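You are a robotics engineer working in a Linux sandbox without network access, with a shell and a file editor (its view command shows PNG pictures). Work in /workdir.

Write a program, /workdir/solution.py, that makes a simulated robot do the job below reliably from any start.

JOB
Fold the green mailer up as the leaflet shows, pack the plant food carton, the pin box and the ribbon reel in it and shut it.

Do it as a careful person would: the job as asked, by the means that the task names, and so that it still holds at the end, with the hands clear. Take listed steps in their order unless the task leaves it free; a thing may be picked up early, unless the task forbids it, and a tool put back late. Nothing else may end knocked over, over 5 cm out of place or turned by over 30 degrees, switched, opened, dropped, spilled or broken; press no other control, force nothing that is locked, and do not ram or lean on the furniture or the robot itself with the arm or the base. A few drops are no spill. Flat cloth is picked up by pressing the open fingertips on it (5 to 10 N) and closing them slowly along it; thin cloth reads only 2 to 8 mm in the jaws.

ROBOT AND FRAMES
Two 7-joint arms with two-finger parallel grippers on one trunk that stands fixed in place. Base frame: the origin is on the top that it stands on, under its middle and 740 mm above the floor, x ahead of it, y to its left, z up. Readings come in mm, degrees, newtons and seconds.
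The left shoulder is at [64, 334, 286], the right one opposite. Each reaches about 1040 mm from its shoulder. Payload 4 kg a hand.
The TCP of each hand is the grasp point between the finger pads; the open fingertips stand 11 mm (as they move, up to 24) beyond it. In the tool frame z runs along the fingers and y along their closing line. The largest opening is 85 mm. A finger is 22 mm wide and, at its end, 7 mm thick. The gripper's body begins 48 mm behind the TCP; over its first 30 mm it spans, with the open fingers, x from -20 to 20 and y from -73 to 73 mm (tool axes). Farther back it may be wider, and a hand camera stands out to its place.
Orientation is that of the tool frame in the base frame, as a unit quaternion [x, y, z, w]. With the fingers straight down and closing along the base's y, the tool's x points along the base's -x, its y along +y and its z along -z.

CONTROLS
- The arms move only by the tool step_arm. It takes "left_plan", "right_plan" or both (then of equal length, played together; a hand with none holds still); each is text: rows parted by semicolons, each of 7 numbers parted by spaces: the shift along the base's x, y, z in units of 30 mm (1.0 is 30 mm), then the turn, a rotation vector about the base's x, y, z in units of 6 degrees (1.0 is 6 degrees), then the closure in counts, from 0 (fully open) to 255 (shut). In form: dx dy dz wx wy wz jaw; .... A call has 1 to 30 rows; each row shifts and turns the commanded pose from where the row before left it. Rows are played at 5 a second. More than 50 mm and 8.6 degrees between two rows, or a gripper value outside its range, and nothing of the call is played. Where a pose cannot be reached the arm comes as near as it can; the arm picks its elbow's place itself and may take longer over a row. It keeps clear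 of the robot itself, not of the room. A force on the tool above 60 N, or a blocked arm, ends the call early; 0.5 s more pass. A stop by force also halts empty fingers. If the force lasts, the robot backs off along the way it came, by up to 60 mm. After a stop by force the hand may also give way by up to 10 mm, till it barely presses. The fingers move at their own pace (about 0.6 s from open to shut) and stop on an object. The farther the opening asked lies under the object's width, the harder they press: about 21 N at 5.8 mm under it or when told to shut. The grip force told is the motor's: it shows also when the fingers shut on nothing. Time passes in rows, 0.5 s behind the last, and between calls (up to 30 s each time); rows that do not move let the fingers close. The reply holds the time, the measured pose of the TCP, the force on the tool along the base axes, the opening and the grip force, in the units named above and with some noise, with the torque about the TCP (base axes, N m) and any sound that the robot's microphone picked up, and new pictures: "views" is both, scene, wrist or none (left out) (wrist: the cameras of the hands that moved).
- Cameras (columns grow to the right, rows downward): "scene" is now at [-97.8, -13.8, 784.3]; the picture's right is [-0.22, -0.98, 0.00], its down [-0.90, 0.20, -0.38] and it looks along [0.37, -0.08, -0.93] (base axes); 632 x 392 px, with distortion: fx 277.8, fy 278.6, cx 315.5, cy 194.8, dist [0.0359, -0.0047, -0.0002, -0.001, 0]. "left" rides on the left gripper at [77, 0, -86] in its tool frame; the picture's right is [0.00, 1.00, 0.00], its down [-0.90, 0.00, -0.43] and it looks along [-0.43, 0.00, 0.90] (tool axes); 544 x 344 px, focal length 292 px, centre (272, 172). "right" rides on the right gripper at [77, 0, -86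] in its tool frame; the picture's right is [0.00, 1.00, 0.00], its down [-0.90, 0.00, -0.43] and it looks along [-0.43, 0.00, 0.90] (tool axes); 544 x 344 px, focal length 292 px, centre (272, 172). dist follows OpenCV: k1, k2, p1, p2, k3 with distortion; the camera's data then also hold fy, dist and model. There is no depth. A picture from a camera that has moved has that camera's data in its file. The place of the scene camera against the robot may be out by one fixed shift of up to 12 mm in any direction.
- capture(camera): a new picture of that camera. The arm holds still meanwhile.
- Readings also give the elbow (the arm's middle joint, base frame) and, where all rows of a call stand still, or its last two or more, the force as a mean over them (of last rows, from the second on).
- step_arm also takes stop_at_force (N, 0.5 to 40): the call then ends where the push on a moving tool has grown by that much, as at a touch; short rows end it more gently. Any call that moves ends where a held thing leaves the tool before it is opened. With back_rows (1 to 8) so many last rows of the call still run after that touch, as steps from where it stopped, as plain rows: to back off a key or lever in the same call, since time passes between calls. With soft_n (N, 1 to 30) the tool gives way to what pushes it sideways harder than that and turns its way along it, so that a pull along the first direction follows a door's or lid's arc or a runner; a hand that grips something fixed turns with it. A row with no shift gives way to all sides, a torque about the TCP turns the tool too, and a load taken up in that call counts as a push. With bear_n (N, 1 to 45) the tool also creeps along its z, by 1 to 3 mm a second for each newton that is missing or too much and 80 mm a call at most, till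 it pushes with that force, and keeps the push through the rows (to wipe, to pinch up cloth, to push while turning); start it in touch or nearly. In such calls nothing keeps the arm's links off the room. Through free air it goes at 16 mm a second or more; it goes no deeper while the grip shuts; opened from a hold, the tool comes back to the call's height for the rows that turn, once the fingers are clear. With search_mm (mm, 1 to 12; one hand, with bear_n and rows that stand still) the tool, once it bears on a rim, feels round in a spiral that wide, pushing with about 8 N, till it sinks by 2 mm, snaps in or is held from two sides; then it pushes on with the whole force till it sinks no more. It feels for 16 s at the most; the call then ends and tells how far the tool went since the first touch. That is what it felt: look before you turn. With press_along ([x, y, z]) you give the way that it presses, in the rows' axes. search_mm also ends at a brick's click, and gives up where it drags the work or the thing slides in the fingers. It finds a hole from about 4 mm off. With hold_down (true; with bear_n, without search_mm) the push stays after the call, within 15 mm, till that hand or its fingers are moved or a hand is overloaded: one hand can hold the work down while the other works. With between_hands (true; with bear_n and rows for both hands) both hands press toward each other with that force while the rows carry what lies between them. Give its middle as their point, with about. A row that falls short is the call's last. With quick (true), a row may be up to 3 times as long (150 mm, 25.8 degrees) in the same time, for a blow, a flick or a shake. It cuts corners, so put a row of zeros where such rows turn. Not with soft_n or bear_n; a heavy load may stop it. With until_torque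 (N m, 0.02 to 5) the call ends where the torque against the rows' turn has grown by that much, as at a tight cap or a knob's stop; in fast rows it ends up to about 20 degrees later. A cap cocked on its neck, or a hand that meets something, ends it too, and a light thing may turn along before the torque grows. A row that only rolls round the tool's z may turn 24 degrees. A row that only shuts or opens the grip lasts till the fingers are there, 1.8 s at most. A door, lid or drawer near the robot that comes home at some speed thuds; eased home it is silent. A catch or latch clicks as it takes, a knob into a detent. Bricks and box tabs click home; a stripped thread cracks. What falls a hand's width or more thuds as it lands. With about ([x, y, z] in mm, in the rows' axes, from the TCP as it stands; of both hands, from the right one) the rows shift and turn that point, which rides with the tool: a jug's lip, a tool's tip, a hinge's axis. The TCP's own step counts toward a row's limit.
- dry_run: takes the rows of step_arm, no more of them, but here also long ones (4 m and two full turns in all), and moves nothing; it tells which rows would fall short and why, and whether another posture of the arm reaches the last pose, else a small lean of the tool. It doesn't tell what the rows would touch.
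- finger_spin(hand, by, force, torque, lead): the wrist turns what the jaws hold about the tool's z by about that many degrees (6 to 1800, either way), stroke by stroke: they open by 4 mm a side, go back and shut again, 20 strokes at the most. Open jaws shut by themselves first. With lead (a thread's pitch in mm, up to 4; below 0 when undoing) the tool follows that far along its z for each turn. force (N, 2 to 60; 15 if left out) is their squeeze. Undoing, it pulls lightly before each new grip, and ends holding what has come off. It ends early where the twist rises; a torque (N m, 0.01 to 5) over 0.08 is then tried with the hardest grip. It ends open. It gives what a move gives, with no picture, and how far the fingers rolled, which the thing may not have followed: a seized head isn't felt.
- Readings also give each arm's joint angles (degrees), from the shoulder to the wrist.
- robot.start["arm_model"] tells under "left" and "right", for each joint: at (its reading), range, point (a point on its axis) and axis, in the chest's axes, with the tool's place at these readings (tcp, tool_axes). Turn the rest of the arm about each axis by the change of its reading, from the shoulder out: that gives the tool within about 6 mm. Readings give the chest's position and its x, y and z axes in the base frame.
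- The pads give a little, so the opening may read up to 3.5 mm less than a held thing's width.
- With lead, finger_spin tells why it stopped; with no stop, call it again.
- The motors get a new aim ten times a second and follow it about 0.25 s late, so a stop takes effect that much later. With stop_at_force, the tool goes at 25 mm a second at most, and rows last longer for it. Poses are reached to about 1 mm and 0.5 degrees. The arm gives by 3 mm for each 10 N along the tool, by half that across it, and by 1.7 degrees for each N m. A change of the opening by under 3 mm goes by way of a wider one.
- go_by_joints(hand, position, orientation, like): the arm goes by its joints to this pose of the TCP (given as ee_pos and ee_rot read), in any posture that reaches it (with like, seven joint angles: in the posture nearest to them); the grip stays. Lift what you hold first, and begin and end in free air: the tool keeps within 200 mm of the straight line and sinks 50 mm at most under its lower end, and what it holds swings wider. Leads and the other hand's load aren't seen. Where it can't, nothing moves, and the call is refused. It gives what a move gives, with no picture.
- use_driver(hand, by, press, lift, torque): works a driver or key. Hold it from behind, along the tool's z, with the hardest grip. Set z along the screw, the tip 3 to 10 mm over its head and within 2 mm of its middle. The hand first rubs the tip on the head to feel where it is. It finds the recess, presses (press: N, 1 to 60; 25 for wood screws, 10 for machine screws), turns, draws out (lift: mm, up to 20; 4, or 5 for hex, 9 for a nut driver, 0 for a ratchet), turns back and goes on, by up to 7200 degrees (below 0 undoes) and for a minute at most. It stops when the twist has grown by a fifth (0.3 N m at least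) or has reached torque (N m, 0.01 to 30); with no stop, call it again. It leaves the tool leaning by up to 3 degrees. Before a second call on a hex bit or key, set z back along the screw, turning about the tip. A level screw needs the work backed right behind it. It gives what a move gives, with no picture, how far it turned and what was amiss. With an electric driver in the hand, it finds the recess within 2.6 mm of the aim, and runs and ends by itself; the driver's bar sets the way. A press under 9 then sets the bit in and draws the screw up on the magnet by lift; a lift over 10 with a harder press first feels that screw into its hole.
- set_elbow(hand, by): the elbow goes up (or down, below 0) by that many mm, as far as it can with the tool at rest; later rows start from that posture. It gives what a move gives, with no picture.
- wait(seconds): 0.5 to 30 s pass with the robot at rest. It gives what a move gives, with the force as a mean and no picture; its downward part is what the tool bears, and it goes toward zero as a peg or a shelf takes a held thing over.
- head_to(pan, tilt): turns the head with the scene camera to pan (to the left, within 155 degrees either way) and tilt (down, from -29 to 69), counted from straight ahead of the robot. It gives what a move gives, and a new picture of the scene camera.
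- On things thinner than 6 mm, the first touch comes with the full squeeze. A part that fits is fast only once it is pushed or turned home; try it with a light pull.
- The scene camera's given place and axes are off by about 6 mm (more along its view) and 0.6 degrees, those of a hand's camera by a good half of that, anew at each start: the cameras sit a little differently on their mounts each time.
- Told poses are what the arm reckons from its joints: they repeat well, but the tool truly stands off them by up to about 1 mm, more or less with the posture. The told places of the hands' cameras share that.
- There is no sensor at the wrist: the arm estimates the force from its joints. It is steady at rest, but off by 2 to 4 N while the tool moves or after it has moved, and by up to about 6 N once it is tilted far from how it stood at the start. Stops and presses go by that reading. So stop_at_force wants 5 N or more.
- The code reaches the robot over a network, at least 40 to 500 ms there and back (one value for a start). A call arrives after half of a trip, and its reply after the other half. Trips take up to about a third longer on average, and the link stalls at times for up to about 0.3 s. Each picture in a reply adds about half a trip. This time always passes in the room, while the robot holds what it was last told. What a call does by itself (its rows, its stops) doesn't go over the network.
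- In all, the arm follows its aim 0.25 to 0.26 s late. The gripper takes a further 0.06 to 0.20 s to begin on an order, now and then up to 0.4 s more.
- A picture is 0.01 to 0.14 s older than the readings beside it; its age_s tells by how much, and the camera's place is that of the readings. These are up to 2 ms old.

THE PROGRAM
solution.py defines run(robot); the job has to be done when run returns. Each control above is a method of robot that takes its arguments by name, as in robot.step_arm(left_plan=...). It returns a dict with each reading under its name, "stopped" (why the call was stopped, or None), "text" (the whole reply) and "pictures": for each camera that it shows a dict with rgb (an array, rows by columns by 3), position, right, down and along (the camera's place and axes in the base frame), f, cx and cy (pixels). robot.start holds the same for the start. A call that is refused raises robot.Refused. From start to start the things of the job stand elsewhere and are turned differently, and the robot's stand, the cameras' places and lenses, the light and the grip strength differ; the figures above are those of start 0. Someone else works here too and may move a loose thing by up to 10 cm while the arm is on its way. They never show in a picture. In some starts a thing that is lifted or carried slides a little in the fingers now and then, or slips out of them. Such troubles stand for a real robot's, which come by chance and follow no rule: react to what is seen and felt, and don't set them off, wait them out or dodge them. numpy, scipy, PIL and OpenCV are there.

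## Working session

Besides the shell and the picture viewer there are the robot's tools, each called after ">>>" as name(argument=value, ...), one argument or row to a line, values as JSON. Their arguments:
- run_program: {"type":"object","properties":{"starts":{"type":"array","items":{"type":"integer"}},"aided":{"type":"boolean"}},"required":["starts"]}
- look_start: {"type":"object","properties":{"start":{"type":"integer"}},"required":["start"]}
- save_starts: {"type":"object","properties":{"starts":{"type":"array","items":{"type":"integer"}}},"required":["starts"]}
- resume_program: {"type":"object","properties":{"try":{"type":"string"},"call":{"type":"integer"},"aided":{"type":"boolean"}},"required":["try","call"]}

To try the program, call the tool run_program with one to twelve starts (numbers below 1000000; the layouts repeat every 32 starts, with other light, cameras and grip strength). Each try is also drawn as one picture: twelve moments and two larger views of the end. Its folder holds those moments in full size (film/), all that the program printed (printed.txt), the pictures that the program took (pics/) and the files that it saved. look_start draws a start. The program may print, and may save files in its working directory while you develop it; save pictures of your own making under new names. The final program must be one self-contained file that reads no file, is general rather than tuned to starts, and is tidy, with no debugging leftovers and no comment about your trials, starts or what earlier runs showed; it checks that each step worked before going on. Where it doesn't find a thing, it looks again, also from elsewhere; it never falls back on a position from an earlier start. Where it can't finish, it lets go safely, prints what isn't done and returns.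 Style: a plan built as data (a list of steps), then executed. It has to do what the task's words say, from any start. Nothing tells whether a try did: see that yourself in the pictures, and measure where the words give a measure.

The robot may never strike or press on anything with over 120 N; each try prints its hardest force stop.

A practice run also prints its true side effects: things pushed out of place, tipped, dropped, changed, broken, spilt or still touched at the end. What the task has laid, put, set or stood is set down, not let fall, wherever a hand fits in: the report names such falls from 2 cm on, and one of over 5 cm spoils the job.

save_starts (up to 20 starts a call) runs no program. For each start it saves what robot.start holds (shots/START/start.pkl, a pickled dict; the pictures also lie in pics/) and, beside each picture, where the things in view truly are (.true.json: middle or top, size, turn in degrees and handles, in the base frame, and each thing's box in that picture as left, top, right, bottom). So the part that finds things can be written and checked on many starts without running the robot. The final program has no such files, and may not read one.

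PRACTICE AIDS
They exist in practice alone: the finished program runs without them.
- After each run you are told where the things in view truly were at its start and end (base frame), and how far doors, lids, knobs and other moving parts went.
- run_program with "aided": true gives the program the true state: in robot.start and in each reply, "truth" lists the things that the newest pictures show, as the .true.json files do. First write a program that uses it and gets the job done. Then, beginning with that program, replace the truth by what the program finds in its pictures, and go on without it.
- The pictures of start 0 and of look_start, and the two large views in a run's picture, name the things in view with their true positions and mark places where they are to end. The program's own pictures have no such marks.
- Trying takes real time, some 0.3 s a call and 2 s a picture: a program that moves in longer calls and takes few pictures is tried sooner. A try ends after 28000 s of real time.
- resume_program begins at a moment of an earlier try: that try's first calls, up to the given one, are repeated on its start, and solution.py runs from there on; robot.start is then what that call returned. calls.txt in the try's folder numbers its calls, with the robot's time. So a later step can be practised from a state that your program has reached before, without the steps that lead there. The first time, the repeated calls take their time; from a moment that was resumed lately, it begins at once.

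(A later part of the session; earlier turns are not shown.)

>>> run_program(
  starts=[26,21,23,10,0,14,3,6,15,7,11,17],
  aided=true,
)

```text
start 26: the program ran to its end; ended at 688 s after 407 calls; force stops 0; side effects: none; picture: runs/055_start26/film.png
truly, at the start (base frame, mm): green mailer middle [203.0, -443.0, 2.0], turned -65.0 degrees; plant food carton middle [15.0, -127.0, 8.0], turned -122.0 degrees; pin box middle [519.0, -592.0, 8.0], turned 4.0 degrees; ribbon reel middle [521.0, -448.0, 8.0], turned 144.0 degrees; leaflet middle [551.0, -139.0, 133.0], turned -43.0 degrees; green mailer right back ear middle [333.0, -508.0, 2.0], turned to 0.0 degrees (shut 90.0, open 0.0); green mailer right inner wall middle [290.0, -626.0, 2.0], turned to 0.0 degrees (shut 90.0, open 0.0); green mailer right wall top middle [274.0, -593.0, 2.0], turned to 0.0 degrees (shut 90.0, open 0.0); green mailer right lid wing middle [412.0, -463.0, 2.0], turned to 0.0 degrees (shut 90.0, open 0.0); green mailer right outer wall middle [257.0, -558.0, 2.0], turned to -0.0 degrees (shut 90.0, open 0.0); green mailer left lid wing middle [320.0, -268.0, 2.0], turned to 0.0 degrees (shut 90.0, open 0.0); green mailer tuck flap middle [443.0, -329.0, 2.0], turned to -0.0 degrees (shut 90.0, open 0.0); green mailer back wall middle [285.0, -404.0, 2.0], turned to -0.0 degrees (shut 90.0, open 0.0); green mailer lid middle [366.0, -365.0, 2.0], turned to -0.0 degrees (shut 90.0, open 0.0); green mailer left back ear middle [234.0, -300.0, 2.0], turned to 0.0 degrees (shut 90.0, open 0.0)
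truly, at the end (base frame, mm): green mailer middle [243.0, 32.0, 2.0], turned 90.0 degrees; green mailer right wall top middle [242.0, 122.0, 71.0], turned to 86.8 degrees (shut 90.0, open 0.0); envelope box middle [226.0, 297.0, 40.0], turned -51.0 degrees; green mailer right front ear middle [276.0, 122.0, 36.0], turned to 89.5 degrees (shut 90.0, open 0.0); green mailer right lid wing middle [235.0, 110.0, 45.0], turned to 97.5 degrees (shut 90.0, open 0.0); green mailer right outer wall middle [242.0, 125.0, 36.0], turned to 89.6 degrees (shut 90.0, open 0.0); green mailer right inner wall middle [242.0, 118.0, 37.0], turned to 92.6 degrees (shut 90.0, open 0.0); green mailer lid middle [236.0, 32.0, 70.0], turned to 94.2 degrees (shut 90.0, open 0.0); green mailer tuck flap middle [294.0, 32.0, 39.0], turned to 84.6 degrees (shut 90.0, open 0.0); green mailer front wall middle [301.0, 32.0, 36.0], turned to 86.0 degrees (shut 90.0, open 0.0); green mailer back wall middle [184.0, 31.0, 36.0], turned to 85.9 degrees (shut 90.0, open 0.0); green mailer left wall top middle [243.0, -58.0, 71.0], turned to 86.6 degrees (shut 90.0, open 0.0); green mailer left lid wing middle [236.0, -47.0, 45.0], turned to 97.6 degrees (shut 90.0, open 0.0)
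truly, parts that move: green mailer right back ear turns from 90 (shut) to 0 (open) degrees: 0 at the start, 0 to 159.1 on the way, 89.5 at the end; green mailer right inner wall turns from 90 (shut) to 0 (open) degrees: 0 at the start, 0 to 126.2 on the way, 92.6 at the end; green mailer right wall top turns from 90 (shut) to 0 (open) degrees: 0 at the start, -0.3 to 92.4 on the way, 86.8 at the end; green mailer right lid wing turns from 90 (shut) to 0 (open) degrees: 0 at the start, -2.6 to 172 on the way, 97.5 at the end; green mailer right outer wall turns from 90 (shut) to 0 (open) degrees: -0 at the start, -0.1 to 90.4 on the way, 89.6 at the end; green mailer left lid wing turns from 90 (shut) to 0 (open) degrees: 0 at the start, 0 to 172 on the way, 97.6 at the end; green mailer tuck flap turns from 90 (shut) to 0 (open) degrees: -0 at the start, -0 to 106.2 on the way, 84.6 at the end; green mailer back wall turns from 90 (shut) to 0 (open) degrees: -0 at the start, -0 to 89.9 on the way, 85.9 at the end

start 21: the program ran to its end; ended at 752 s after 404 calls; force stops 0; side effects: none; picture: runs/055_start21/film.png
truly, at the start (base frame, mm): green mailer middle [210.0, -434.0, 2.0], turned -59.0 degrees; plant food carton middle [138.0, -96.0, 8.0], turned 14.0 degrees; pin box middle [460.0, -675.0, 8.0], turned -77.0 degrees; ribbon reel middle [518.0, -433.0, 8.0], turned 64.0 degrees; leaflet middle [572.0, -96.0, 133.0], turned -47.0 degrees; green mailer right inner wall middle [315.0, -607.0, 2.0], turned to 0.0 degrees (shut 90.0, open 0.0); green mailer right back ear middle [346.0, -485.0, 2.0], turned to 0.0 degrees (shut 90.0, open 0.0); green mailer right wall top middle [296.0, -575.0, 2.0], turned to 0.0 degrees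 (shut 90.0, open 0.0); green mailer right outer wall middle [276.0, -543.0, 2.0], turned to -0.0 degrees (shut 90.0, open 0.0); green mailer right lid wing middle [420.0, -432.0, 2.0], turned to 0.0 degrees (shut 90.0, open 0.0); green mailer back wall middle [288.0, -386.0, 2.0], turned to -0.0 degrees (shut 90.0, open 0.0); green mailer lid middle [364.0, -340.0, 2.0], turned to -0.0 degrees (shut 90.0, open 0.0); green mailer tuck flap middle [437.0, -295.0, 2.0], turned to -0.0 degrees (shut 90.0, open 0.0); green mailer left lid wing middle [308.0, -248.0, 2.0], turned to 0.0 degrees (shut 90.0, open 0.0)
truly, at the end (base frame, mm): green mailer middle [242.0, 32.0, 2.0], turned 90.0 degrees; green mailer right wall top middle [242.0, 122.0, 71.0], turned to 88.4 degrees (shut 90.0, open 0.0); envelope box middle [226.0, 297.0, 40.0], turned -51.0 degrees; green mailer right front ear middle [276.0, 122.0, 36.0], turned to 89.5 degrees (shut 90.0, open 0.0); green mailer right lid wing middle [233.0, 110.0, 44.0], turned to 97.8 degrees (shut 90.0, open 0.0); green mailer right outer wall middle [242.0, 125.0, 36.0], turned to 89.6 degrees (shut 90.0, open 0.0); green mailer right inner wall middle [242.0, 118.0, 37.0], turned to 91.0 degrees (shut 90.0, open 0.0); green mailer lid middle [234.0, 32.0, 70.0], turned to 96.5 degrees (shut 90.0, open 0.0); green mailer tuck flap middle [292.0, 32.0, 39.0], turned to 82.2 degrees (shut 90.0, open 0.0); green mailer front wall middle [301.0, 32.0, 36.0], turned to 85.9 degrees (shut 90.0, open 0.0); green mailer back wall middle [182.0, 32.0, 36.0], turned to 83.9 degrees (shut 90.0, open 0.0); green mailer left wall top middle [243.0, -58.0, 71.0], turned to 86.5 degrees (shut 90.0, open 0.0); green mailer left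 lid wing middle [233.0, -47.0, 45.0], turned to 97.8 degrees (shut 90.0, open 0.0)
truly, parts that move: green mailer right inner wall turns from 90 (shut) to 0 (open) degrees: 0 at the start, 0 to 126.5 on the way, 91 at the end; green mailer right back ear turns from 90 (shut) to 0 (open) degrees: 0 at the start, 0 to 160.6 on the way, 89.5 at the end; green mailer right wall top turns from 90 (shut) to 0 (open) degrees: 0 at the start, 0 to 93.8 on the way, 88.4 at the end; green mailer right outer wall turns from 90 (shut) to 0 (open) degrees: -0 at the start, -0.1 to 90.4 on the way, 89.6 at the end; green mailer right lid wing turns from 90 (shut) to 0 (open) degrees: 0 at the start, -1.8 to 172 on the way, 97.8 at the end; green mailer back wall turns from 90 (shut) to 0 (open) degrees: -0 at the start, -0 to 89.3 on the way, 83.9 at the end; green mailer lid turns from 90 (shut) to 0 (open) degrees: -0 at the start, -14.1 to 96.5 on the way, 96.5 at the end; green mailer tuck flap turns from 90 (shut) to 0 (open) degrees: -0 at the start, -0 to 103.3 on the way, 82.2 at the end

start 23: the program ran to its end; ended at 806 s after 408 calls; force stops 0; side effects: none; picture: runs/055_start23/film.png
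truly, at the start (base frame, mm): green mailer middle [215.0, -272.0, 2.0], turned 81.0 degrees; plant food carton middle [35.0, -595.0, 8.0], turned -53.0 degrees; green mailer inside top [211.0, -272.0, 3.0], turned 81.0 degrees; pin box middle [242.0, 74.0, 8.0], turned -21.0 degrees; ribbon reel middle [38.0, 94.0, 8.0], turned 107.0 degrees; green mailer right inner wall middle [246.0, -72.0, 2.0], turned to 0.0 degrees (shut 90.0, open 0.0); green mailer right front ear middle [321.0, -172.0, 2.0], turned to -0.0 degrees (shut 90.0, open 0.0); green mailer right wall top middle [240.0, -108.0, 2.0], turned to 0.0 degrees (shut 90.0, open 0.0); green mailer right outer wall middle [235.0, -146.0, 2.0], turned to -0.0 degrees (shut 90.0, open 0.0); green mailer left front ear middle [285.0, -400.0, 2.0], turned to -0.0 degrees (shut 90.0, open 0.0); green mailer right back ear middle [144.0, -145.0, 2.0], turned to 0.0 degrees (shut 90.0, open 0.0); green mailer front wall middle [304.0, -286.0, 2.0], turned to 0.0 degrees (shut 90.0, open 0.0); green mailer left outer wall middle [195.0, -399.0, 2.0], turned to -0.0 degrees (shut 90.0, open 0.0); green mailer back wall middle [125.0, -258.0, 2.0], turned to -0.0 degrees (shut 90.0, open 0.0); green mailer right lid wing middle [53.0, -138.0, 2.0], turned to 0.0 degrees (shut 90.0, open 0.0)
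truly, at the end (base frame, mm): green mailer middle [242.0, 31.0, 2.0], turned 91.0 degrees
truly, parts that move: green mailer right inner wall turns from 90 (shut) to 0 (open) degrees: 0 at the start, 0 to 126.5 on the way, 91.7 at the end; green mailer right front ear turns from 90 (shut) to 0 (open) degrees: -0 at the start, -22.8 to 160.5 on the way, 89.5 at the end; green mailer right wall top turns from 90 (shut) to 0 (open) degrees: 0 at the start, 0 to 93.9 on the way, 87.7 at the end; green mailer right outer wall turns from 90 (shut) to 0 (open) degrees: -0 at the start, -0.1 to 90.4 on the way, 89.6 at the end; green mailer left front ear turns from 90 (shut) to 0 (open) degrees: -0 at the start, -22.8 to 160.4 on the way, 89.5 at the end; green mailer right back ear turns from 90 (shut) to 0 (open) degrees: 0 at the start, 0 to 158.7 on the way, 89.5 at the end; green mailer front wall turns from 90 (shut) to 0 (open) degrees: 0 at the start, 0 to 144.8 on the way, 85.8 at the end; green mailer left outer wall turns from 90 (shut) to 0 (open) degrees: -0 at the start, -0.1 to 90.5 on the way, 89.6 at the end

start 10: the program ran to its end; ended at 753 s after 420 calls; force stops 0; side effects: none; picture: runs/055_start10/film.png
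truly, at the start (base frame, mm): green mailer middle [128.0, 156.0, 2.0], turned -78.0 degrees; plant food carton middle [315.0, 410.0, 8.0], turned 126.0 degrees; green mailer inside top [132.0, 157.0, 3.0], turned -78.0 degrees; pin box middle [138.0, -167.0, 8.0], turned -108.0 degrees; ribbon reel middle [288.0, -129.0, 8.0], turned 87.0 degrees; green mailer right lid wing middle [327.0, 88.0, 2.0], turned to 0.0 degrees (shut 90.0, open 0.0); leaflet middle [565.0, 136.0, 133.0], turned -107.0 degrees; green mailer right back ear middle [240.0, 62.0, 2.0], turned to 0.0 degrees (shut 90.0, open 0.0); envelope box middle [620.0, 600.0, 40.0], turned -96.0 degrees; green mailer right inner wall middle [171.0, -43.0, 2.0], turned to 0.0 degrees (shut 90.0, open 0.0); green mailer lid middle [305.0, 194.0, 2.0], turned to -0.0 degrees (shut 90.0, open 0.0); green mailer right wall top middle [163.0, -6.0, 2.0], turned to 0.0 degrees (shut 90.0, open 0.0); green mailer left lid wing middle [282.0, 299.0, 2.0], turned to 0.0 degrees (shut 90.0, open 0.0); green mailer tuck flap middle [389.0, 212.0, 2.0], turned to -0.0 degrees (shut 90.0, open 0.0); green mailer right outer wall middle [155.0, 31.0, 2.0], turned to -0.0 degrees (shut 90.0, open 0.0); green mailer back wall middle [218.0, 175.0, 2.0], turned to -0.0 degrees (shut 90.0, open 0.0)
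truly, at the end (base frame, mm): green mailer middle [240.0, 29.0, 2.0], turned 91.0 degrees; envelope box middle [620.0, 600.0, 40.0], turned -96.0 degrees; tape roll middle [610.0, -300.0, 24.0], turned -90.0 degrees
truly, parts that move: green mailer right lid wing turns from 90 (shut) to 0 (open) degrees: 0 at the start, -1.5 to 172 on the way, 97.9 at the end; green mailer right back ear turns from 90 (shut) to 0 (open) degrees: 0 at the start, 0 to 158.3 on the way, 89.5 at the end; green mailer right inner wall turns from 90 (shut) to 0 (open) degrees: 0 at the start, 0 to 126.8 on the way, 91.3 at the end; green mailer lid turns from 90 (shut) to 0 (open) degrees: -0 at the start, -13.7 to 93.3 on the way, 93.3 at the end; green mailer right wall top turns from 90 (shut) to 0 (open) degrees: 0 at the start, -0.1 to 94 on the way, 88.1 at the end; green mailer left lid wing turns from 90 (shut) to 0 (open) degrees: 0 at the start, 0 to 172 on the way, 97.9 at the end; green mailer tuck flap turns from 90 (shut) to 0 (open) degrees: -0 at the start, -0 to 105.2 on the way, 85.5 at the end; green mailer right outer wall turns from 90 (shut) to 0 (open) degrees: -0 at the start, -0.1 to 90.4 on the way, 89.6 at the end

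start 0: the program ran to its end; ended at 673 s after 393 calls; force stops 0; side effects: none; picture: runs/055_start0/film.png
truly, at the start (base frame, mm): green mailer middle [242.0, -137.0, 2.0], turned 128.0 degrees; plant food carton middle [234.0, -528.0, 8.0], turned -173.0 degrees; green mailer inside top [239.0, -140.0, 3.0], turned 128.0 degrees; pin box middle [308.0, 91.0, 8.0], turned -49.0 degrees; ribbon reel middle [144.0, 170.0, 8.0], turned 125.0 degrees; green mailer front wall middle [313.0, -81.0, 2.0], turned to 0.0 degrees (shut 90.0, open 0.0); green mailer right front ear middle [241.0, 9.0, 2.0], turned to -0.0 degrees (shut 90.0, open 0.0); green mailer left front ear middle [384.0, -172.0, 2.0], turned to -0.0 degrees (shut 90.0, open 0.0); green mailer left inner wall middle [368.0, -297.0, 2.0], turned to 0.0 degrees (shut 90.0, open 0.0); green mailer right outer wall middle [163.0, -36.0, 2.0], turned to -0.0 degrees (shut 90.0, open 0.0); green mailer left wall top middle [345.0, -267.0, 2.0], turned to 0.0 degrees (shut 90.0, open 0.0); green mailer left outer wall middle [321.0, -238.0, 2.0], turned to -0.0 degrees (shut 90.0, open 0.0); green mailer right wall top middle [139.0, -7.0, 2.0], turned to 0.0 degrees (shut 90.0, open 0.0); green mailer right inner wall middle [116.0, 23.0, 2.0], turned to 0.0 degrees (shut 90.0, open 0.0); green mailer left back ear middle [243.0, -283.0, 2.0], turned to 0.0 degrees (shut 90.0, open 0.0); green mailer back wall middle [170.0, -193.0, 2.0], turned to -0.0 degrees (shut 90.0, open 0.0)
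truly, at the end (base frame, mm): green mailer middle [243.0, 34.0, 2.0], turned 90.0 degrees
truly, parts that move: green mailer front wall turns from 90 (shut) to 0 (open) degrees: 0 at the start, 0 to 145.5 on the way, 86.6 at the end; green mailer right front ear turns from 90 (shut) to 0 (open) degrees: -0 at the start, -24.9 to 160.8 on the way, 89.5 at the end; green mailer left front ear turns from 90 (shut) to 0 (open) degrees: -0 at the start, -24.9 to 160.7 on the way, 89.5 at the end; green mailer left inner wall turns from 90 (shut) to 0 (open) degrees: 0 at the start, 0 to 124.6 on the way, 91.2 at the end; green mailer right outer wall turns from 90 (shut) to 0 (open) degrees: -0 at the start, -0.1 to 90.4 on the way, 89.6 at the end; green mailer left wall top turns from 90 (shut) to 0 (open) degrees: 0 at the start, 0 to 90.6 on the way, 88.2 at the end; green mailer left outer wall turns from 90 (shut) to 0 (open) degrees: -0 at the start, -0.1 to 90.4 on the way, 89.6 at the end; green mailer right wall top turns from 90 (shut) to 0 (open) degrees: 0 at the start, 0 to 94 on the way, 88.5 at the end

start 14: the program ran to its end; ended at 700 s after 435 calls; force stops 1, the hardest at 60 N; side effects: none; picture: runs/055_start14/film.png
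truly, at the start (base frame, mm): green mailer middle [108.0, 141.0, 2.0], turned -89.0 degrees; plant food carton middle [284.0, 470.0, 8.0], turned 74.0 degrees; green mailer inside top [112.0, 141.0, 3.0], turned -89.0 degrees; pin box middle [126.0, -207.0, 8.0], turned -147.0 degrees; ribbon reel middle [279.0, -46.0, 8.0], turned -79.0 degrees; envelope box middle [620.0, 600.0, 40.0], turned -96.0 degrees; leaflet middle [580.0, 71.0, 133.0], turned -100.0 degrees; green mailer right lid wing middle [290.0, 36.0, 2.0], turned to 0.0 degrees (shut 90.0, open 0.0); green mailer tuck flap middle [374.0, 145.0, 2.0], turned to -0.0 degrees (shut 90.0, open 0.0); green mailer lid middle [289.0, 144.0, 2.0], turned to -0.0 degrees (shut 90.0, open 0.0); green mailer right back ear middle [199.0, 27.0, 2.0], turned to 0.0 degrees (shut 90.0, open 0.0); green mailer back wall middle [199.0, 143.0, 2.0], turned to -0.0 degrees (shut 90.0, open 0.0); green mailer left lid wing middle [287.0, 251.0, 2.0], turned to 0.0 degrees (shut 90.0, open 0.0); green mailer right outer wall middle [110.0, 13.0, 2.0], turned to -0.0 degrees (shut 90.0, open 0.0); green mailer right wall top middle [110.0, -24.0, 2.0], turned to 0.0 degrees (shut 90.0, open 0.0); green mailer right inner wall middle [111.0, -62.0, 2.0], turned to 0.0 degrees (shut 90.0, open 0.0)
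truly, at the end (base frame, mm): green mailer middle [244.0, 31.0, 2.0], turned 91.0 degrees; envelope box middle [620.0, 600.0, 40.0], turned -96.0 degrees; tape roll middle [610.0, -300.0, 24.0], turned -90.0 degrees
truly, parts that move: green mailer right lid wing turns from 90 (shut) to 0 (open) degrees: 0 at the start, -1.6 to 172 on the way, 97.7 at the end; green mailer tuck flap turns from 90 (shut) to 0 (open) degrees: -0 at the start, -0 to 107.8 on the way, 83.5 at the end; green mailer lid turns from 90 (shut) to 0 (open) degrees: -0 at the start, -14.2 to 95.2 on the way, 95.2 at the end; green mailer right back ear turns from 90 (shut) to 0 (open) degrees: 0 at the start, 0 to 159.1 on the way, 89.5 at the end; green mailer back wall turns from 90 (shut) to 0 (open) degrees: -0 at the start, -0 to 89.4 on the way, 84.7 at the end; green mailer left lid wing turns from 90 (shut) to 0 (open) degrees: 0 at the start, 0 to 172 on the way, 97.6 at the end; green mailer right outer wall turns from 90 (shut) to 0 (open) degrees: -0 at the start, -0.1 to 90.4 on the way, 89.6 at the end; green mailer right wall top turns from 90 (shut) to 0 (open) degrees: 0 at the start, 0 to 93.8 on the way, 87.6 at the end
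slide the blank to the middle: stopped in row 15 (left hand): the force on the tool passed its limit at 60 N (the readings are from after the stop); the commanded pose is now the measured one

start 3: the program ran to its end; ended at 674 s after 403 calls; force stops 0; side effects: none; picture: runs/055_start3/film.png
truly, at the start (base frame, mm): green mailer middle [254.0, -255.0, 2.0], turned 96.0 degrees; plant food carton middle [80.0, -550.0, 8.0], turned 147.0 degrees; green mailer inside top [250.0, -255.0, 3.0], turned 96.0 degrees; pin box middle [266.0, 106.0, 8.0], turned -128.0 degrees; ribbon reel middle [22.0, 128.0, 8.0], turned -20.0 degrees; green mailer left front ear middle [356.0, -360.0, 2.0], turned to -0.0 degrees (shut 90.0, open 0.0); green mailer left inner wall middle [276.0, -457.0, 2.0], turned to 0.0 degrees (shut 90.0, open 0.0); green mailer left wall top middle [272.0, -420.0, 2.0], turned to 0.0 degrees (shut 90.0, open 0.0); green mailer left outer wall middle [268.0, -382.0, 2.0], turned to -0.0 degrees (shut 90.0, open 0.0); green mailer front wall middle [345.0, -245.0, 2.0], turned to -0.0 degrees (shut 90.0, open 0.0); green mailer left back ear middle [177.0, -379.0, 2.0], turned to 0.0 degrees (shut 90.0, open 0.0); green mailer right front ear middle [331.0, -131.0, 2.0], turned to -0.0 degrees (shut 90.0, open 0.0); green mailer back wall middle [164.0, -265.0, 2.0], turned to -0.0 degrees (shut 90.0, open 0.0); green mailer right wall top middle [237.0, -90.0, 2.0], turned to 0.0 degrees (shut 90.0, open 0.0); green mailer right inner wall middle [233.0, -53.0, 2.0], turned to 0.0 degrees (shut 90.0, open 0.0); green mailer right outer wall middle [241.0, -128.0, 2.0], turned to -0.0 degrees (shut 90.0, open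 0.0)
truly, at the end (base frame, mm): green mailer middle [244.0, 30.0, 2.0], turned 90.0 degrees
truly, parts that move: green mailer left front ear turns from 90 (shut) to 0 (open) degrees: -0 at the start, -25.1 to 160.1 on the way, 89.5 at the end; green mailer left inner wall turns from 90 (shut) to 0 (open) degrees: 0 at the start, 0 to 125.5 on the way, 92.1 at the end; green mailer left wall top turns from 90 (shut) to 0 (open) degrees: 0 at the start, 0 to 89.1 on the way, 87.3 at the end; green mailer left outer wall turns from 90 (shut) to 0 (open) degrees: -0 at the start, -0.1 to 90.4 on the way, 89.6 at the end; green mailer front wall turns from 90 (shut) to 0 (open) degrees: -0 at the start, -0 to 145.6 on the way, 86.1 at the end; green mailer left back ear turns from 90 (shut) to 0 (open) degrees: 0 at the start, 0 to 159.7 on the way, 89.5 at the end; green mailer right front ear turns from 90 (shut) to 0 (open) degrees: -0 at the start, -25.1 to 160.6 on the way, 89.5 at the end; green mailer back wall turns from 90 (shut) to 0 (open) degrees: -0 at the start, -0.1 to 88.5 on the way, 83.9 at the end

start 6: the program ran to its end; ended at 889 s after 457 calls; force stops 0; side effects: none; picture: runs/055_start6/film.png
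truly, at the start (base frame, mm): green mailer middle [99.0, -161.0, 2.0], turned -88.0 degrees; plant food carton middle [53.0, 168.0, 8.0], turned -6.0 degrees; green mailer inside top [103.0, -161.0, 3.0], turned -88.0 degrees; pin box middle [348.0, -404.0, 8.0], turned 152.0 degrees; ribbon reel middle [233.0, -358.0, 8.0], turned -30.0 degrees; tape roll middle [610.0, -600.0, 24.0], turned -90.0 degrees; leaflet middle [554.0, -148.0, 133.0], turned -102.0 degrees; green mailer left lid wing middle [276.0, -48.0, 2.0], turned to 0.0 degrees (shut 90.0, open 0.0); green mailer tuck flap middle [365.0, -152.0, 2.0], turned to -0.0 degrees (shut 90.0, open 0.0); green mailer lid middle [279.0, -155.0, 2.0], turned to -0.0 degrees (shut 90.0, open 0.0); green mailer left back ear middle [185.0, -43.0, 2.0], turned to 0.0 degrees (shut 90.0, open 0.0); green mailer back wall middle [190.0, -158.0, 2.0], turned to -0.0 degrees (shut 90.0, open 0.0); green mailer right lid wing middle [283.0, -263.0, 2.0], turned to 0.0 degrees (shut 90.0, open 0.0); green mailer left outer wall middle [95.0, -33.0, 2.0], turned to -0.0 degrees (shut 90.0, open 0.0); green mailer left wall top middle [93.0, 5.0, 2.0], turned to 0.0 degrees (shut 90.0, open 0.0); green mailer left inner wall middle [92.0, 42.0, 2.0], turned to 0.0 degrees (shut 90.0, open 0.0)
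truly, at the end (base frame, mm): green mailer middle [243.0, 31.0, 2.0], turned 90.0 degrees; envelope box middle [620.0, 300.0, 40.0], turned -96.0 degrees; tape roll middle [610.0, -600.0, 24.0], turned -90.0 degrees
truly, parts that move: green mailer left lid wing turns from 90 (shut) to 0 (open) degrees: 0 at the start, 0 to 172 on the way, 98.1 at the end; green mailer tuck flap turns from 90 (shut) to 0 (open) degrees: -0 at the start, -0 to 95.5 on the way, 82.6 at the end; green mailer lid turns from 90 (shut) to 0 (open) degrees: -0 at the start, -14.5 to 95.9 on the way, 95.9 at the end; green mailer left back ear turns from 90 (shut) to 0 (open) degrees: 0 at the start, 0 to 159 on the way, 89.5 at the end; green mailer back wall turns from 90 (shut) to 0 (open) degrees: -0 at the start, -0 to 90.1 on the way, 83.8 at the end; green mailer right lid wing turns from 90 (shut) to 0 (open) degrees: 0 at the start, -1.6 to 172 on the way, 98.1 at the end; green mailer left outer wall turns from 90 (shut) to 0 (open) degrees: -0 at the start, -0.1 to 90.5 on the way, 89.6 at the end; green mailer left wall top turns from 90 (shut) to 0 (open) degrees: 0 at the start, 0 to 88.1 on the way, 87.3 at the end

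start 15: the program ran to its end; ended at 864 s after 447 calls; force stops 0; side effects: none; picture: runs/055_start15/film.png
truly, at the start (base frame, mm): green mailer middle [165.0, 117.0, 2.0], turned -119.0 degrees; plant food carton middle [188.0, 444.0, 8.0], turned 50.0 degrees; green mailer inside top [168.0, 115.0, 3.0], turned -119.0 degrees; pin box middle [36.0, -164.0, 8.0], turned 8.0 degrees; ribbon reel middle [215.0, -169.0, 8.0], turned 179.0 degrees; envelope box middle [620.0, 600.0, 40.0], turned -96.0 degrees; green mailer tuck flap middle [398.0, -12.0, 2.0], turned to -0.0 degrees (shut 90.0, open 0.0); green mailer lid middle [323.0, 30.0, 2.0], turned to -0.0 degrees (shut 90.0, open 0.0); green mailer left lid wing middle [375.0, 124.0, 2.0], turned to 0.0 degrees (shut 90.0, open 0.0); green mailer right lid wing middle [271.0, -65.0, 2.0], turned to 0.0 degrees (shut 90.0, open 0.0); green mailer back wall middle [245.0, 73.0, 2.0], turned to -0.0 degrees (shut 90.0, open 0.0); green mailer left back ear middle [299.0, 174.0, 2.0], turned to 0.0 degrees (shut 90.0, open 0.0); green mailer right back ear middle [188.0, -27.0, 2.0], turned to 0.0 degrees (shut 90.0, open 0.0); leaflet middle [533.0, 245.0, 133.0], turned -79.0 degrees; green mailer left outer wall middle [227.0, 229.0, 2.0], turned to -0.0 degrees (shut 90.0, open 0.0); green mailer right outer wall middle [103.0, 5.0, 2.0], turned to -0.0 degrees (shut 90.0, open 0.0)
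truly, at the end (base frame, mm): green mailer middle [243.0, 30.0, 2.0], turned 90.0 degrees; leaflet middle [534.0, 246.0, 133.0], turned -79.0 degrees; envelope box middle [620.0, 600.0, 40.0], turned -96.0 degrees; tape roll middle [610.0, -300.0, 24.0], turned -90.0 degrees
truly, parts that move: green mailer tuck flap turns from 90 (shut) to 0 (open) degrees: -0 at the start, -0 to 105.9 on the way, 83.6 at the end; green mailer lid turns from 90 (shut) to 0 (open) degrees: -0 at the start, -14.7 to 95.1 on the way, 95.1 at the end; green mailer left lid wing turns from 90 (shut) to 0 (open) degrees: 0 at the start, 0 to 172 on the way, 98 at the end; green mailer right lid wing turns from 90 (shut) to 0 (open) degrees: 0 at the start, -1.5 to 172 on the way, 101.9 at the end; green mailer back wall turns from 90 (shut) to 0 (open) degrees: -0 at the start, -0 to 89.7 on the way, 84.7 at the end; green mailer left back ear turns from 90 (shut) to 0 (open) degrees: 0 at the start, 0 to 160 on the way, 89.5 at the end; green mailer right back ear turns from 90 (shut) to 0 (open) degrees: 0 at the start, 0 to 158.9 on the way, 89.5 at the end; green mailer left outer wall turns from 90 (shut) to 0 (open) degrees: -0 at the start, -0.1 to 90.5 on the way, 89.6 at the end

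start 7: the program ran to its end; ended at 855 s after 420 calls; force stops 0; side effects: none; picture: runs/055_start7/film.png
truly, at the start (base frame, mm): green mailer middle [114.0, 164.0, 2.0], turned -112.0 degrees; plant food carton middle [154.0, 589.0, 8.0], turned -37.0 degrees; green mailer inside top [118.0, 162.0, 3.0], turned -112.0 degrees; pin box middle [125.0, -137.0, 8.0], turned 157.0 degrees; ribbon reel middle [326.0, -139.0, 8.0], turned -125.0 degrees; leaflet middle [517.0, 368.0, 133.0], turned -75.0 degrees; green mailer tuck flap middle [361.0, 63.0, 2.0], turned to -0.0 degrees (shut 90.0, open 0.0); green mailer lid middle [281.0, 95.0, 2.0], turned to -0.0 degrees (shut 90.0, open 0.0); green mailer right lid wing middle [240.0, -4.0, 2.0], turned to 0.0 degrees (shut 90.0, open 0.0); green mailer left lid wing middle [322.0, 195.0, 2.0], turned to 0.0 degrees (shut 90.0, open 0.0); green mailer left inner wall middle [191.0, 352.0, 2.0], turned to 0.0 degrees (shut 90.0, open 0.0); green mailer back wall middle [199.0, 129.0, 2.0], turned to -0.0 degrees (shut 90.0, open 0.0); envelope box middle [620.0, 700.0, 40.0], turned -96.0 degrees; green mailer right back ear middle [154.0, 23.0, 2.0], turned to 0.0 degrees (shut 90.0, open 0.0); green mailer left back ear middle [241.0, 236.0, 2.0], turned to 0.0 degrees (shut 90.0, open 0.0); green mailer left wall top middle [177.0, 317.0, 2.0], turned to 0.0 degrees (shut 90.0, open 0.0)
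truly, at the end (base frame, mm): green mailer middle [244.0, 32.0, 2.0], turned 92.0 degrees; leaflet middle [517.0, 368.0, 133.0], turned -75.0 degrees
truly, parts that move: green mailer tuck flap turns from 90 (shut) to 0 (open) degrees: -0 at the start, -0 to 97.4 on the way, 82.6 at the end; green mailer lid turns from 90 (shut) to 0 (open) degrees: -0 at the start, -13.8 to 96 on the way, 96 at the end; green mailer right lid wing turns from 90 (shut) to 0 (open) degrees: 0 at the start, -2.4 to 172 on the way, 98.1 at the end; green mailer left lid wing turns from 90 (shut) to 0 (open) degrees: 0 at the start, 0 to 172 on the way, 98.3 at the end; green mailer left inner wall turns from 90 (shut) to 0 (open) degrees: 0 at the start, 0 to 124.5 on the way, 92.6 at the end; green mailer back wall turns from 90 (shut) to 0 (open) degrees: -0 at the start, -0 to 89.1 on the way, 83.8 at the end; green mailer right back ear turns from 90 (shut) to 0 (open) degrees: 0 at the start, 0 to 159.9 on the way, 89.5 at the end; green mailer left back ear turns from 90 (shut) to 0 (open) degrees: 0 at the start, 0 to 158.9 on the way, 89.5 at the end

start 11: the program ran to its end; ended at 794 s after 459 calls; force stops 1, the hardest at 60 N; side effects: none; picture: runs/055_start11/film.png
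truly, at the start (base frame, mm): green mailer middle [193.0, -280.0, 2.0], turned -84.0 degrees; plant food carton middle [301.0, 16.0, 8.0], turned 66.0 degrees; green mailer inside top [197.0, -280.0, 3.0], turned -84.0 degrees; pin box middle [110.0, -693.0, 8.0], turned 158.0 degrees; leaflet middle [596.0, -366.0, 133.0], turned -95.0 degrees; tape roll middle [610.0, -700.0, 24.0], turned -90.0 degrees; green mailer left lid wing middle [360.0, -153.0, 2.0], turned to 0.0 degrees (shut 90.0, open 0.0); green mailer right lid wing middle [384.0, -367.0, 2.0], turned to 0.0 degrees (shut 90.0, open 0.0); green mailer left back ear middle [269.0, -156.0, 2.0], turned to 0.0 degrees (shut 90.0, open 0.0); green mailer lid middle [373.0, -260.0, 2.0], turned to -0.0 degrees (shut 90.0, open 0.0); green mailer right back ear middle [295.0, -385.0, 2.0], turned to 0.0 degrees (shut 90.0, open 0.0); green mailer tuck flap middle [458.0, -251.0, 2.0], turned to -0.0 degrees (shut 90.0, open 0.0); green mailer left inner wall middle [171.0, -78.0, 2.0], turned to 0.0 degrees (shut 90.0, open 0.0); green mailer left wall top middle [175.0, -115.0, 2.0], turned to 0.0 degrees (shut 90.0, open 0.0); green mailer left outer wall middle [179.0, -153.0, 2.0], turned to -0.0 degrees (shut 90.0, open 0.0); green mailer back wall middle [284.0, -270.0, 2.0], turned to -0.0 degrees (shut 90.0, open 0.0)
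truly, at the end (base frame, mm): green mailer middle [243.0, 32.0, 2.0], turned 91.0 degrees; leaflet middle [596.0, -366.0, 133.0], turned -95.0 degrees
truly, parts that move: green mailer left lid wing turns from 90 (shut) to 0 (open) degrees: 0 at the start, 0 to 172 on the way, 97.8 at the end; green mailer right lid wing turns from 90 (shut) to 0 (open) degrees: 0 at the start, -1.2 to 172 on the way, 97.7 at the end; green mailer left back ear turns from 90 (shut) to 0 (open) degrees: 0 at the start, 0 to 159.6 on the way, 89.5 at the end; green mailer lid turns from 90 (shut) to 0 (open) degrees: -0 at the start, -14.4 to 94.8 on the way, 94.8 at the end; green mailer right back ear turns from 90 (shut) to 0 (open) degrees: 0 at the start, 0 to 159.5 on the way, 89.5 at the end; green mailer tuck flap turns from 90 (shut) to 0 (open) degrees: -0 at the start, -0 to 107.6 on the way, 84 at the end; green mailer left inner wall turns from 90 (shut) to 0 (open) degrees: 0 at the start, 0 to 124.5 on the way, 93 at the end; green mailer left wall top turns from 90 (shut) to 0 (open) degrees: 0 at the start, -0.1 to 87.3 on the way, 86.3 at the end
make room on the bench: the plant food carton is not in the fingers
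make room on the bench: stopped in row 18 (left hand): the held thing left the tool; the commanded pose is now the measured one
slide the blank to the middle: stopped in row 17 (right hand): the force on the tool passed its limit at 60 N (the readings are from after the stop); the commanded pose is now the measured one
pack the pin box: stopped in row 23 (right hand): the held thing left the tool; the commanded pose is now the measured one

start 17: the program ran to its end; ended at 892 s after 416 calls; force stops 0; side effects: none; picture: runs/055_start17/film.png
truly, at the start (base frame, mm): green mailer middle [121.0, 165.0, 2.0], turned -79.0 degrees; green mailer inside top [125.0, 165.0, 3.0], turned -79.0 degrees; pin box middle [127.0, -145.0, 8.0], turned 154.0 degrees; ribbon reel middle [292.0, -12.0, 8.0], turned -77.0 degrees; leaflet middle [524.0, 152.0, 133.0], turned -93.0 degrees; green mailer right lid wing middle [319.0, 95.0, 2.0], turned to 0.0 degrees (shut 90.0, open 0.0); green mailer right back ear middle [231.0, 69.0, 2.0], turned to 0.0 degrees (shut 90.0, open 0.0); green mailer tuck flap middle [382.0, 217.0, 2.0], turned to -0.0 degrees (shut 90.0, open 0.0); green mailer lid middle [298.0, 200.0, 2.0], turned to -0.0 degrees (shut 90.0, open 0.0); green mailer back wall middle [210.0, 183.0, 2.0], turned to -0.0 degrees (shut 90.0, open 0.0); green mailer right wall top middle [154.0, 2.0, 2.0], turned to 0.0 degrees (shut 90.0, open 0.0); green mailer right outer wall middle [146.0, 39.0, 2.0], turned to -0.0 degrees (shut 90.0, open 0.0); green mailer right inner wall middle [161.0, -35.0, 2.0], turned to 0.0 degrees (shut 90.0, open 0.0); envelope box middle [620.0, 700.0, 40.0], turned -96.0 degrees; green mailer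 left lid wing middle [276.0, 306.0, 2.0], turned to 0.0 degrees (shut 90.0, open 0.0); green mailer left back ear middle [186.0, 295.0, 2.0], turned to 0.0 degrees (shut 90.0, open 0.0)
truly, at the end (base frame, mm): green mailer middle [244.0, 32.0, 2.0], turned 90.0 degrees; leaflet middle [524.0, 152.0, 133.0], turned -93.0 degrees
truly, parts that move: green mailer right lid wing turns from 90 (shut) to 0 (open) degrees: 0 at the start, -1.9 to 172 on the way, 98.4 at the end; green mailer right back ear turns from 90 (shut) to 0 (open) degrees: 0 at the start, 0 to 159.6 on the way, 89.5 at the end; green mailer tuck flap turns from 90 (shut) to 0 (open) degrees: -0 at the start, -0 to 99.4 on the way, 82.8 at the end; green mailer lid turns from 90 (shut) to 0 (open) degrees: -0 at the start, -14.1 to 95.8 on the way, 95.8 at the end; green mailer back wall turns from 90 (shut) to 0 (open) degrees: -0 at the start, -0 to 87.9 on the way, 83.8 at the end; green mailer right wall top turns from 90 (shut) to 0 (open) degrees: 0 at the start, 0 to 92 on the way, 86.6 at the end; green mailer right outer wall turns from 90 (shut) to 0 (open) degrees: -0 at the start, -0.1 to 90.4 on the way, 89.6 at the end; green mailer right inner wall turns from 90 (shut) to 0 (open) degrees: 0 at the start, 0 to 126.1 on the way, 92.8 at the end
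```

```bash
cd /workdir; for s in 26 21 23 10 0 14 3 6 15 7 11 17; do echo "$s: $(grep -c '^==' runs/055_start$s/log.txt) steps; $(tail -2 runs/055_start$s/log.txt | cut -c1-330 | tr '\n' ' ')"; done; cat my/dev.py | head -120
```

```text
26: 25 steps; 407 t688 de/stand_clear/go_aside/travel/fly | r J (0,0,-1) q(-15,21,1,70,4,107,16) like(-15,0,5,16) >    END 25 407 {'scene': [-2.4, 7.9, 7.2, 0.1, 0.2, 0.1], 'left': [2.1, 4.1, 4.6, -0.4, -0.0, -0.3], 'right': [-3.7, -0.8, -7.9, 0.3, -0.0, -0.1]} 
21: 25 steps; 404 t752 de/stand_clear/go_aside/travel/fly | r J (0,0,0) q(-14,21,2,70,4,107,16) like(-15,0,5,16) >    END 25 404 {'scene': [-0.2, 5.7, 12.2, -0.3, 0.2, 0.7], 'left': [2.0, -0.4, 5.1, 0.0, 0.2, 0.0], 'right': [0.6, 0.3, -5.2, -0.3, 0.2, 0.2]} 
23: 25 steps; 408 t806 de/stand_clear/go_aside/travel/fly | l J (0,0,0) q(-15,21,1,70,5,107,16) like(-15,0,5,16) >    END 25 408 {'scene': [1.2, 8.3, -1.6, -0.9, 0.1, 0.1], 'left': [1.1, 2.5, 6.6, -0.2, -0.0, -0.3], 'right': [-1.1, -1.7, 0.9, -0.3, -0.0, 0.0]} 
10: 25 steps; 420 t753 de/stand_clear/go_aside/travel/fly | l J (0,0,0) q(-15,21,0,70,5,107,16) like(-15,0,5,16) >    END 25 420 {'scene': [5.4, 8.8, 1.3, 0.1, 0.6, -0.1], 'left': [-1.2, -4.8, -0.6, 0.4, 0.1, -0.0], 'right': [-0.1, 1.9, -2.6, -0.2, 0.4, 0.0]} 
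0: 25 steps; 393 t673 de/stand_clear/go_aside/travel/fly | l J (0,0,-1) q(-15,21,0,70,5,106,16) like(-15,0,5,16) >    END 25 393 {'scene': [-6.0, -0.6, 9.6, 0.3, -0.4, 0.4], 'left': [2.0, 3.7, 10.3, -0.2, 0.1, -0.3], 'right': [0.5, 4.9, -5.5, 0.0, -0.1, 0.2]} 
14: 25 steps; 435 t700 de/stand_clear/go_aside/travel/fly | r J (0,0,0) q(-15,21,0,70,5,106,16) like(-15,0,5,16) >    END 25 435 {'scene': [-5.0, 9.7, 12.0, 0.2, -0.4, -1.0], 'left': [1.3, 3.8, -0.4, -0.1, -0.0, -0.4], 'right': [-2.7, 5.0, 5.9, 0.0, 0.1, 0.1]} 
3: 25 steps; 403 t674 de/stand_clear/go_aside/travel/fly | l (418,-172,370) F(-2,0,0) w85 | r (-482,-163,370) F(0,0,0) w85 >    END 25 403 {'scene': [-1.8, -2.4, 23.2, 0.6, 0.1, -0.2], 'left': [-2.1, -1.6, 1.3, 0.2, 0.2, -0.1], 'right': [2.5, 0.4, -3.9, 0.3, 0.3, -0.5]} 
6: 25 steps; 457 t889 de/stand_clear/go_aside/travel/fly | l J (0,0,0) q(-15,21,0,70,5,107,16) like(-15,0,5,16) >    END 25 457 {'scene': [4.7, -0.2, 3.5, 0.1, 0.6, 0.1], 'left': [-0.1, 2.0, -7.6, -0.2, -0.2, -0.1], 'right': [-2.9, -1.4, -2.0, 0.2, -0.0, -0.1]} 
15: 25 steps; 447 t864 de/stand_clear/go_aside/travel/fly | r J (0,0,0) q(-15,21,1,70,5,106,16) like(-15,0,5,16) >    END 25 447 {'scene': [2.8, -5.7, 12.8, 0.3, 0.0, 0.3], 'left': [1.5, 4.8, 9.6, -0.2, -0.1, -0.1], 'right': [1.4, -0.7, 3.1, 0.1, 0.2, 0.4]} 
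7: 25 steps; 420 t854 de/stand_clear/go_aside/travel/fly | r J (0,0,0) q(-15,21,0,70,5,107,16) like(-15,0,5,16) >    END 25 420 {'scene': [-3.2, 1.0, 20.5, -0.2, 0.2, -0.1], 'left': [4.3, -0.5, 1.7, 0.4, 0.3, -0.2], 'right': [-1.1, 3.6, 0.5, -0.0, 0.1, 0.0]} 
11: 25 steps; 459 t794 de/stand_clear/go_aside/travel/fly | r J (0,0,0) q(-15,21,1,70,5,106,16) like(-15,0,5,16) >    END 25 459 {'scene': [-7.6, -0.7, 11.7, -0.3, -0.1, 0.7], 'left': [0.0, -0.1, -2.8, -0.0, 0.2, -0.5], 'right': [-3.7, 1.8, -6.9, -0.2, 0.1, -0.2]} 
17: 25 steps; 416 t892 de/stand_clear/go_aside/travel/fly | r J (0,0,0) q(-13,21,3,70,4,107,16) like(-15,0,5,16) >    END 25 416 {'scene': [11.8, 8.2, 15.5, -0.6, 0.5, -0.5], 'left': [-0.6, -2.0, 1.8, -0.2, -0.3, -0.2], 'right': [0.9, 0.8, 5.4, -0.2, 0.4, -0.1]} 


# ================================================================ development wrapper
import base64, pickle, time, traceback, zlib
LOG = open("log.txt", "w")
D = {"n": 0, "T": {}, "P": {}, "job": None, "looks": [], "states": {}}
def log(*a): _print(*a, file=LOG, flush=True)
def f3(v): return "(" + ",".join(str(int(round(x))) for x in v) + ")"
def my_name(n):
    n = n.replace("green mailer ", "").replace("lid wing", "wing").replace("tuck flap", "tuck")
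    return n.replace("left", "@").replace("right", "left").replace("@", "right")
def short(n): return "".join(w[0] for w in n.split()).upper()
def true_mailer():
    if "green mailer" not in D["T"]: return None
    t = D["T"]["green mailer"]
    return Mailer((*t["centre"][:2], t["yaw"]), {my_name(n): x["now"] for n, x in D["T"].items() if "now" in x})
def changes(reply):
    o = ""
    for t in reply.get("truth") or []:
        n = t["name"]; D["T"][n] = t
        if "now" in t: k, v = short(my_name(n)), vec(t["now"])
        elif "centre" in t: k, v = "@" + n.split()[0][:3], vec(*t["centre"], t.get("yaw", 0), t.get("tilt", 0))
        else: continue
        if np.abs(v - D["P"].get(k, 0)).max() > 1.9: o += f" {k}={f3(v)[1:-1]}"; D["P"][k] = v
    return o
_call = Rig.call
def call(self, control, **kw):
    reply = _call(self, control, **kw); D["n"] += 1; job = D["job"]; o = changes(reply)
    if control == "dry_run": log(D["n"], "DRY", reply.get("text", "")[:300].replace("\n", " ")); return reply
    D.setdefault("arm", []).append((D["n"], {k: v for k, v in reply.items() if k not in ("pictures", "truth", "text")}))
    if {"fold_side", "seat_sides"} & {f.name for f in traceback.extract_stack()} and (t := true_mailer()) and control != "capture":
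        k = 1 if "left_plan" in kw else -1; a, b, c = np.cumsum([t[n] for n in SIDE_WALL[k]])
        if c > 250: o = f" [{a:.1f} {b - a:.1f} {c - b:.1f} tabX {93.2 + 69 * cosd(a) + 7 * cosd(b) + 68 * cosd(c):.1f} z {1.5 + 69 * sind(a) + 7 * sind(b) + 68 * sind(c):.1f}]"
    if control != "capture":
        tag = "/".join(f.name for f in traceback.extract_stack()[:-2] if f.name not in ("play", "follow", "move", "<module>", "accomplish", "run", "main", "wrapped"))[-34:]
        s = f"{D['n']} t{reply['clock']:.0f} {tag}"
        for side, h in HAND.items():
            F = self.reading(side, "wrist_force") @ about_z(job.mailer.place[2]); m = self.measured(side).seen_from(job.mailer.place)
            if h + "_plan" in kw: s += f" | {h[0]} {f3(m.tip)} F{f3(F)} w{m.width:.0f}" + (f" ({m.width:.1f} g{self.reading(side, 'gripper_force'):.0f})" if 8 < m.width < 13 else "")
            elif kw.get("hand") == h: s += f" | {h[0]} J {f3(m.tip - self.aim[side].seen_from(job.mailer.place).tip)} q{f3(self.reading(side, 'joint angles'))} like{f3(kw['like'][::2])}"
            elif norm(F) > 7: s += f" | ({h[0]} F{f3(F)})"
        ex = {k: v for k, v in reply.items() if k not in self.robot.start and v and k not in ("truth", "pictures") and not any(w in k for w in ("allow a turn", "mean force", "so far", "stopped"))}
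        log(s, ">", o, (reply["stopped"] or "")[:200], str(ex)[:300] if ex else "")
    elif o: log(D["n"], "see", o)
    return reply
Rig.call = call
_fit = fit_mailer
def fit_mailer(mailer, views, *a, **k):
    before = (mailer.place.copy(), mailer.angles.copy(), mailer.doubt.copy()); share = _fit(mailer, views, *a, **k); t = true_mailer()
    D["looks"].append(dict(n=D["n"], before=before, true=t and (t.place, t.angles), views=[(v.camera, v.n, v.mount.copy(), v.arms) for v in views]))
    e = np.round([*(mailer.place - t.place)[:2], wrap(mailer.place[2] - t.place[2])], 1).tolist() if t else ""
    log(f"  FIT {share:.2f} {f3(mailer.place)} err{e}", " ".join(f"{short(n)}={mailer[n]:.0f}" + (f"/{t[n]:.0f}" if t else "") for n in PANELS if (abs(mailer[n] - t[n]) > 2.5 if t else abs(mailer[n] - D["P"].get(n, 0)) > 2.5)))
    D["P"].update({n: mailer[n] for n in PANELS if abs(mailer[n] - D["P"].get(n, 0)) > 2.5})
    if TRUTH and t and not k.get("calibrate"):
        mailer.place, mailer.angles = t.place.copy(), t.angles.copy(); return 1.0
    return share
_as_views = Worker.as_views
def as_views(self, pictures):
    views = _as_views(self, pictures)
    for i, v in enumerate(views): v.n = D["n"] - len(views) + 1 + i
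    return views
Worker.as_views = as_views
_tr = Worker.close_on
def close_on(self, good, side, grip):
    log("  GRASP", good.name, HAND[side], f3(grip.tip), f3(to_polar(side, grip))); return _tr(self, good, side, grip)
Worker.close_on = close_on
_find = find_good
def find_good(good, views, *a):
    p = _find(good, views, *a); t = D["T"].get(good.name)
    log("  GOOD", good.name, None if p is None else f3(p), t and f3([*t["centre"][:2], t["yaw"]]))
    return p
find_good = find_good
def state(job):
    return dict(n=D["n"], aim={s: tuple(w) for s, w in job.rig.aim.items()}, mounts=job.mounts, mailer=job.mailer.__dict__,
                lying={g.name: p for g, p in job.lying.items()}, holds=job.holds, station=job.station, T=D["T"])
def run(robot):
    job = D["job"] = Job(robot); first = 0; changes(robot.start)
    if RES:
        first, s, c = pickle.loads(zlib.decompress(base64.b85decode(RES[min(RES, key=lambda t: abs(t - robot.start["clock"]))])))
        D["n"], D["T"] = s["n"], s["T"]; job.rig.aim = {k: Way(*w) for k, w in s["aim"].items()}; job.mailer.__dict__ = s["mailer"]
        job.mounts, job.holds, job.station = s["mounts"], s["holds"], s.get("station"); job.lying = {g: s["lying"][g.name] for g in GOODS if g.name in s["lying"]}
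        job.room = Room.__new__(Room); job.room.__dict__, job.stations, job.busy = c; job.route = Route(job.room, job.stations["middle"])
    try:
        for n, step in list(enumerate(PLAN))[first:int(LAST) + first * (LAST[0] == "+")]:
            D["states"][n] = pickle.dumps(state(job)); log(f"== {n} {step.title} (call {D['n']}, cpu {time.process_time():.0f})")
            if not job.accomplish(step):
                log("FAILED", n, step.title); job.give_up(); print("Not done:", step.title); return
        D["states"][n + 1] = pickle.dumps(state(job)); log("END", n + 1, D["n"], {k: np.round(v, 1).tolist() for k, v in job.mounts.items()})
    except Exception:
        log("CRASH", traceback.format_exc()); raise
    finally:
        pickle.dump(dict(arm=D.get("arm"), states=D["states"], looks=D["looks"], common=job.room and (job.room.__dict__, job.stations, job.busy)), open("state.pkl", "wb"))
_print = print
def print(*a): log("PRINT", *a); _print(*a)
```

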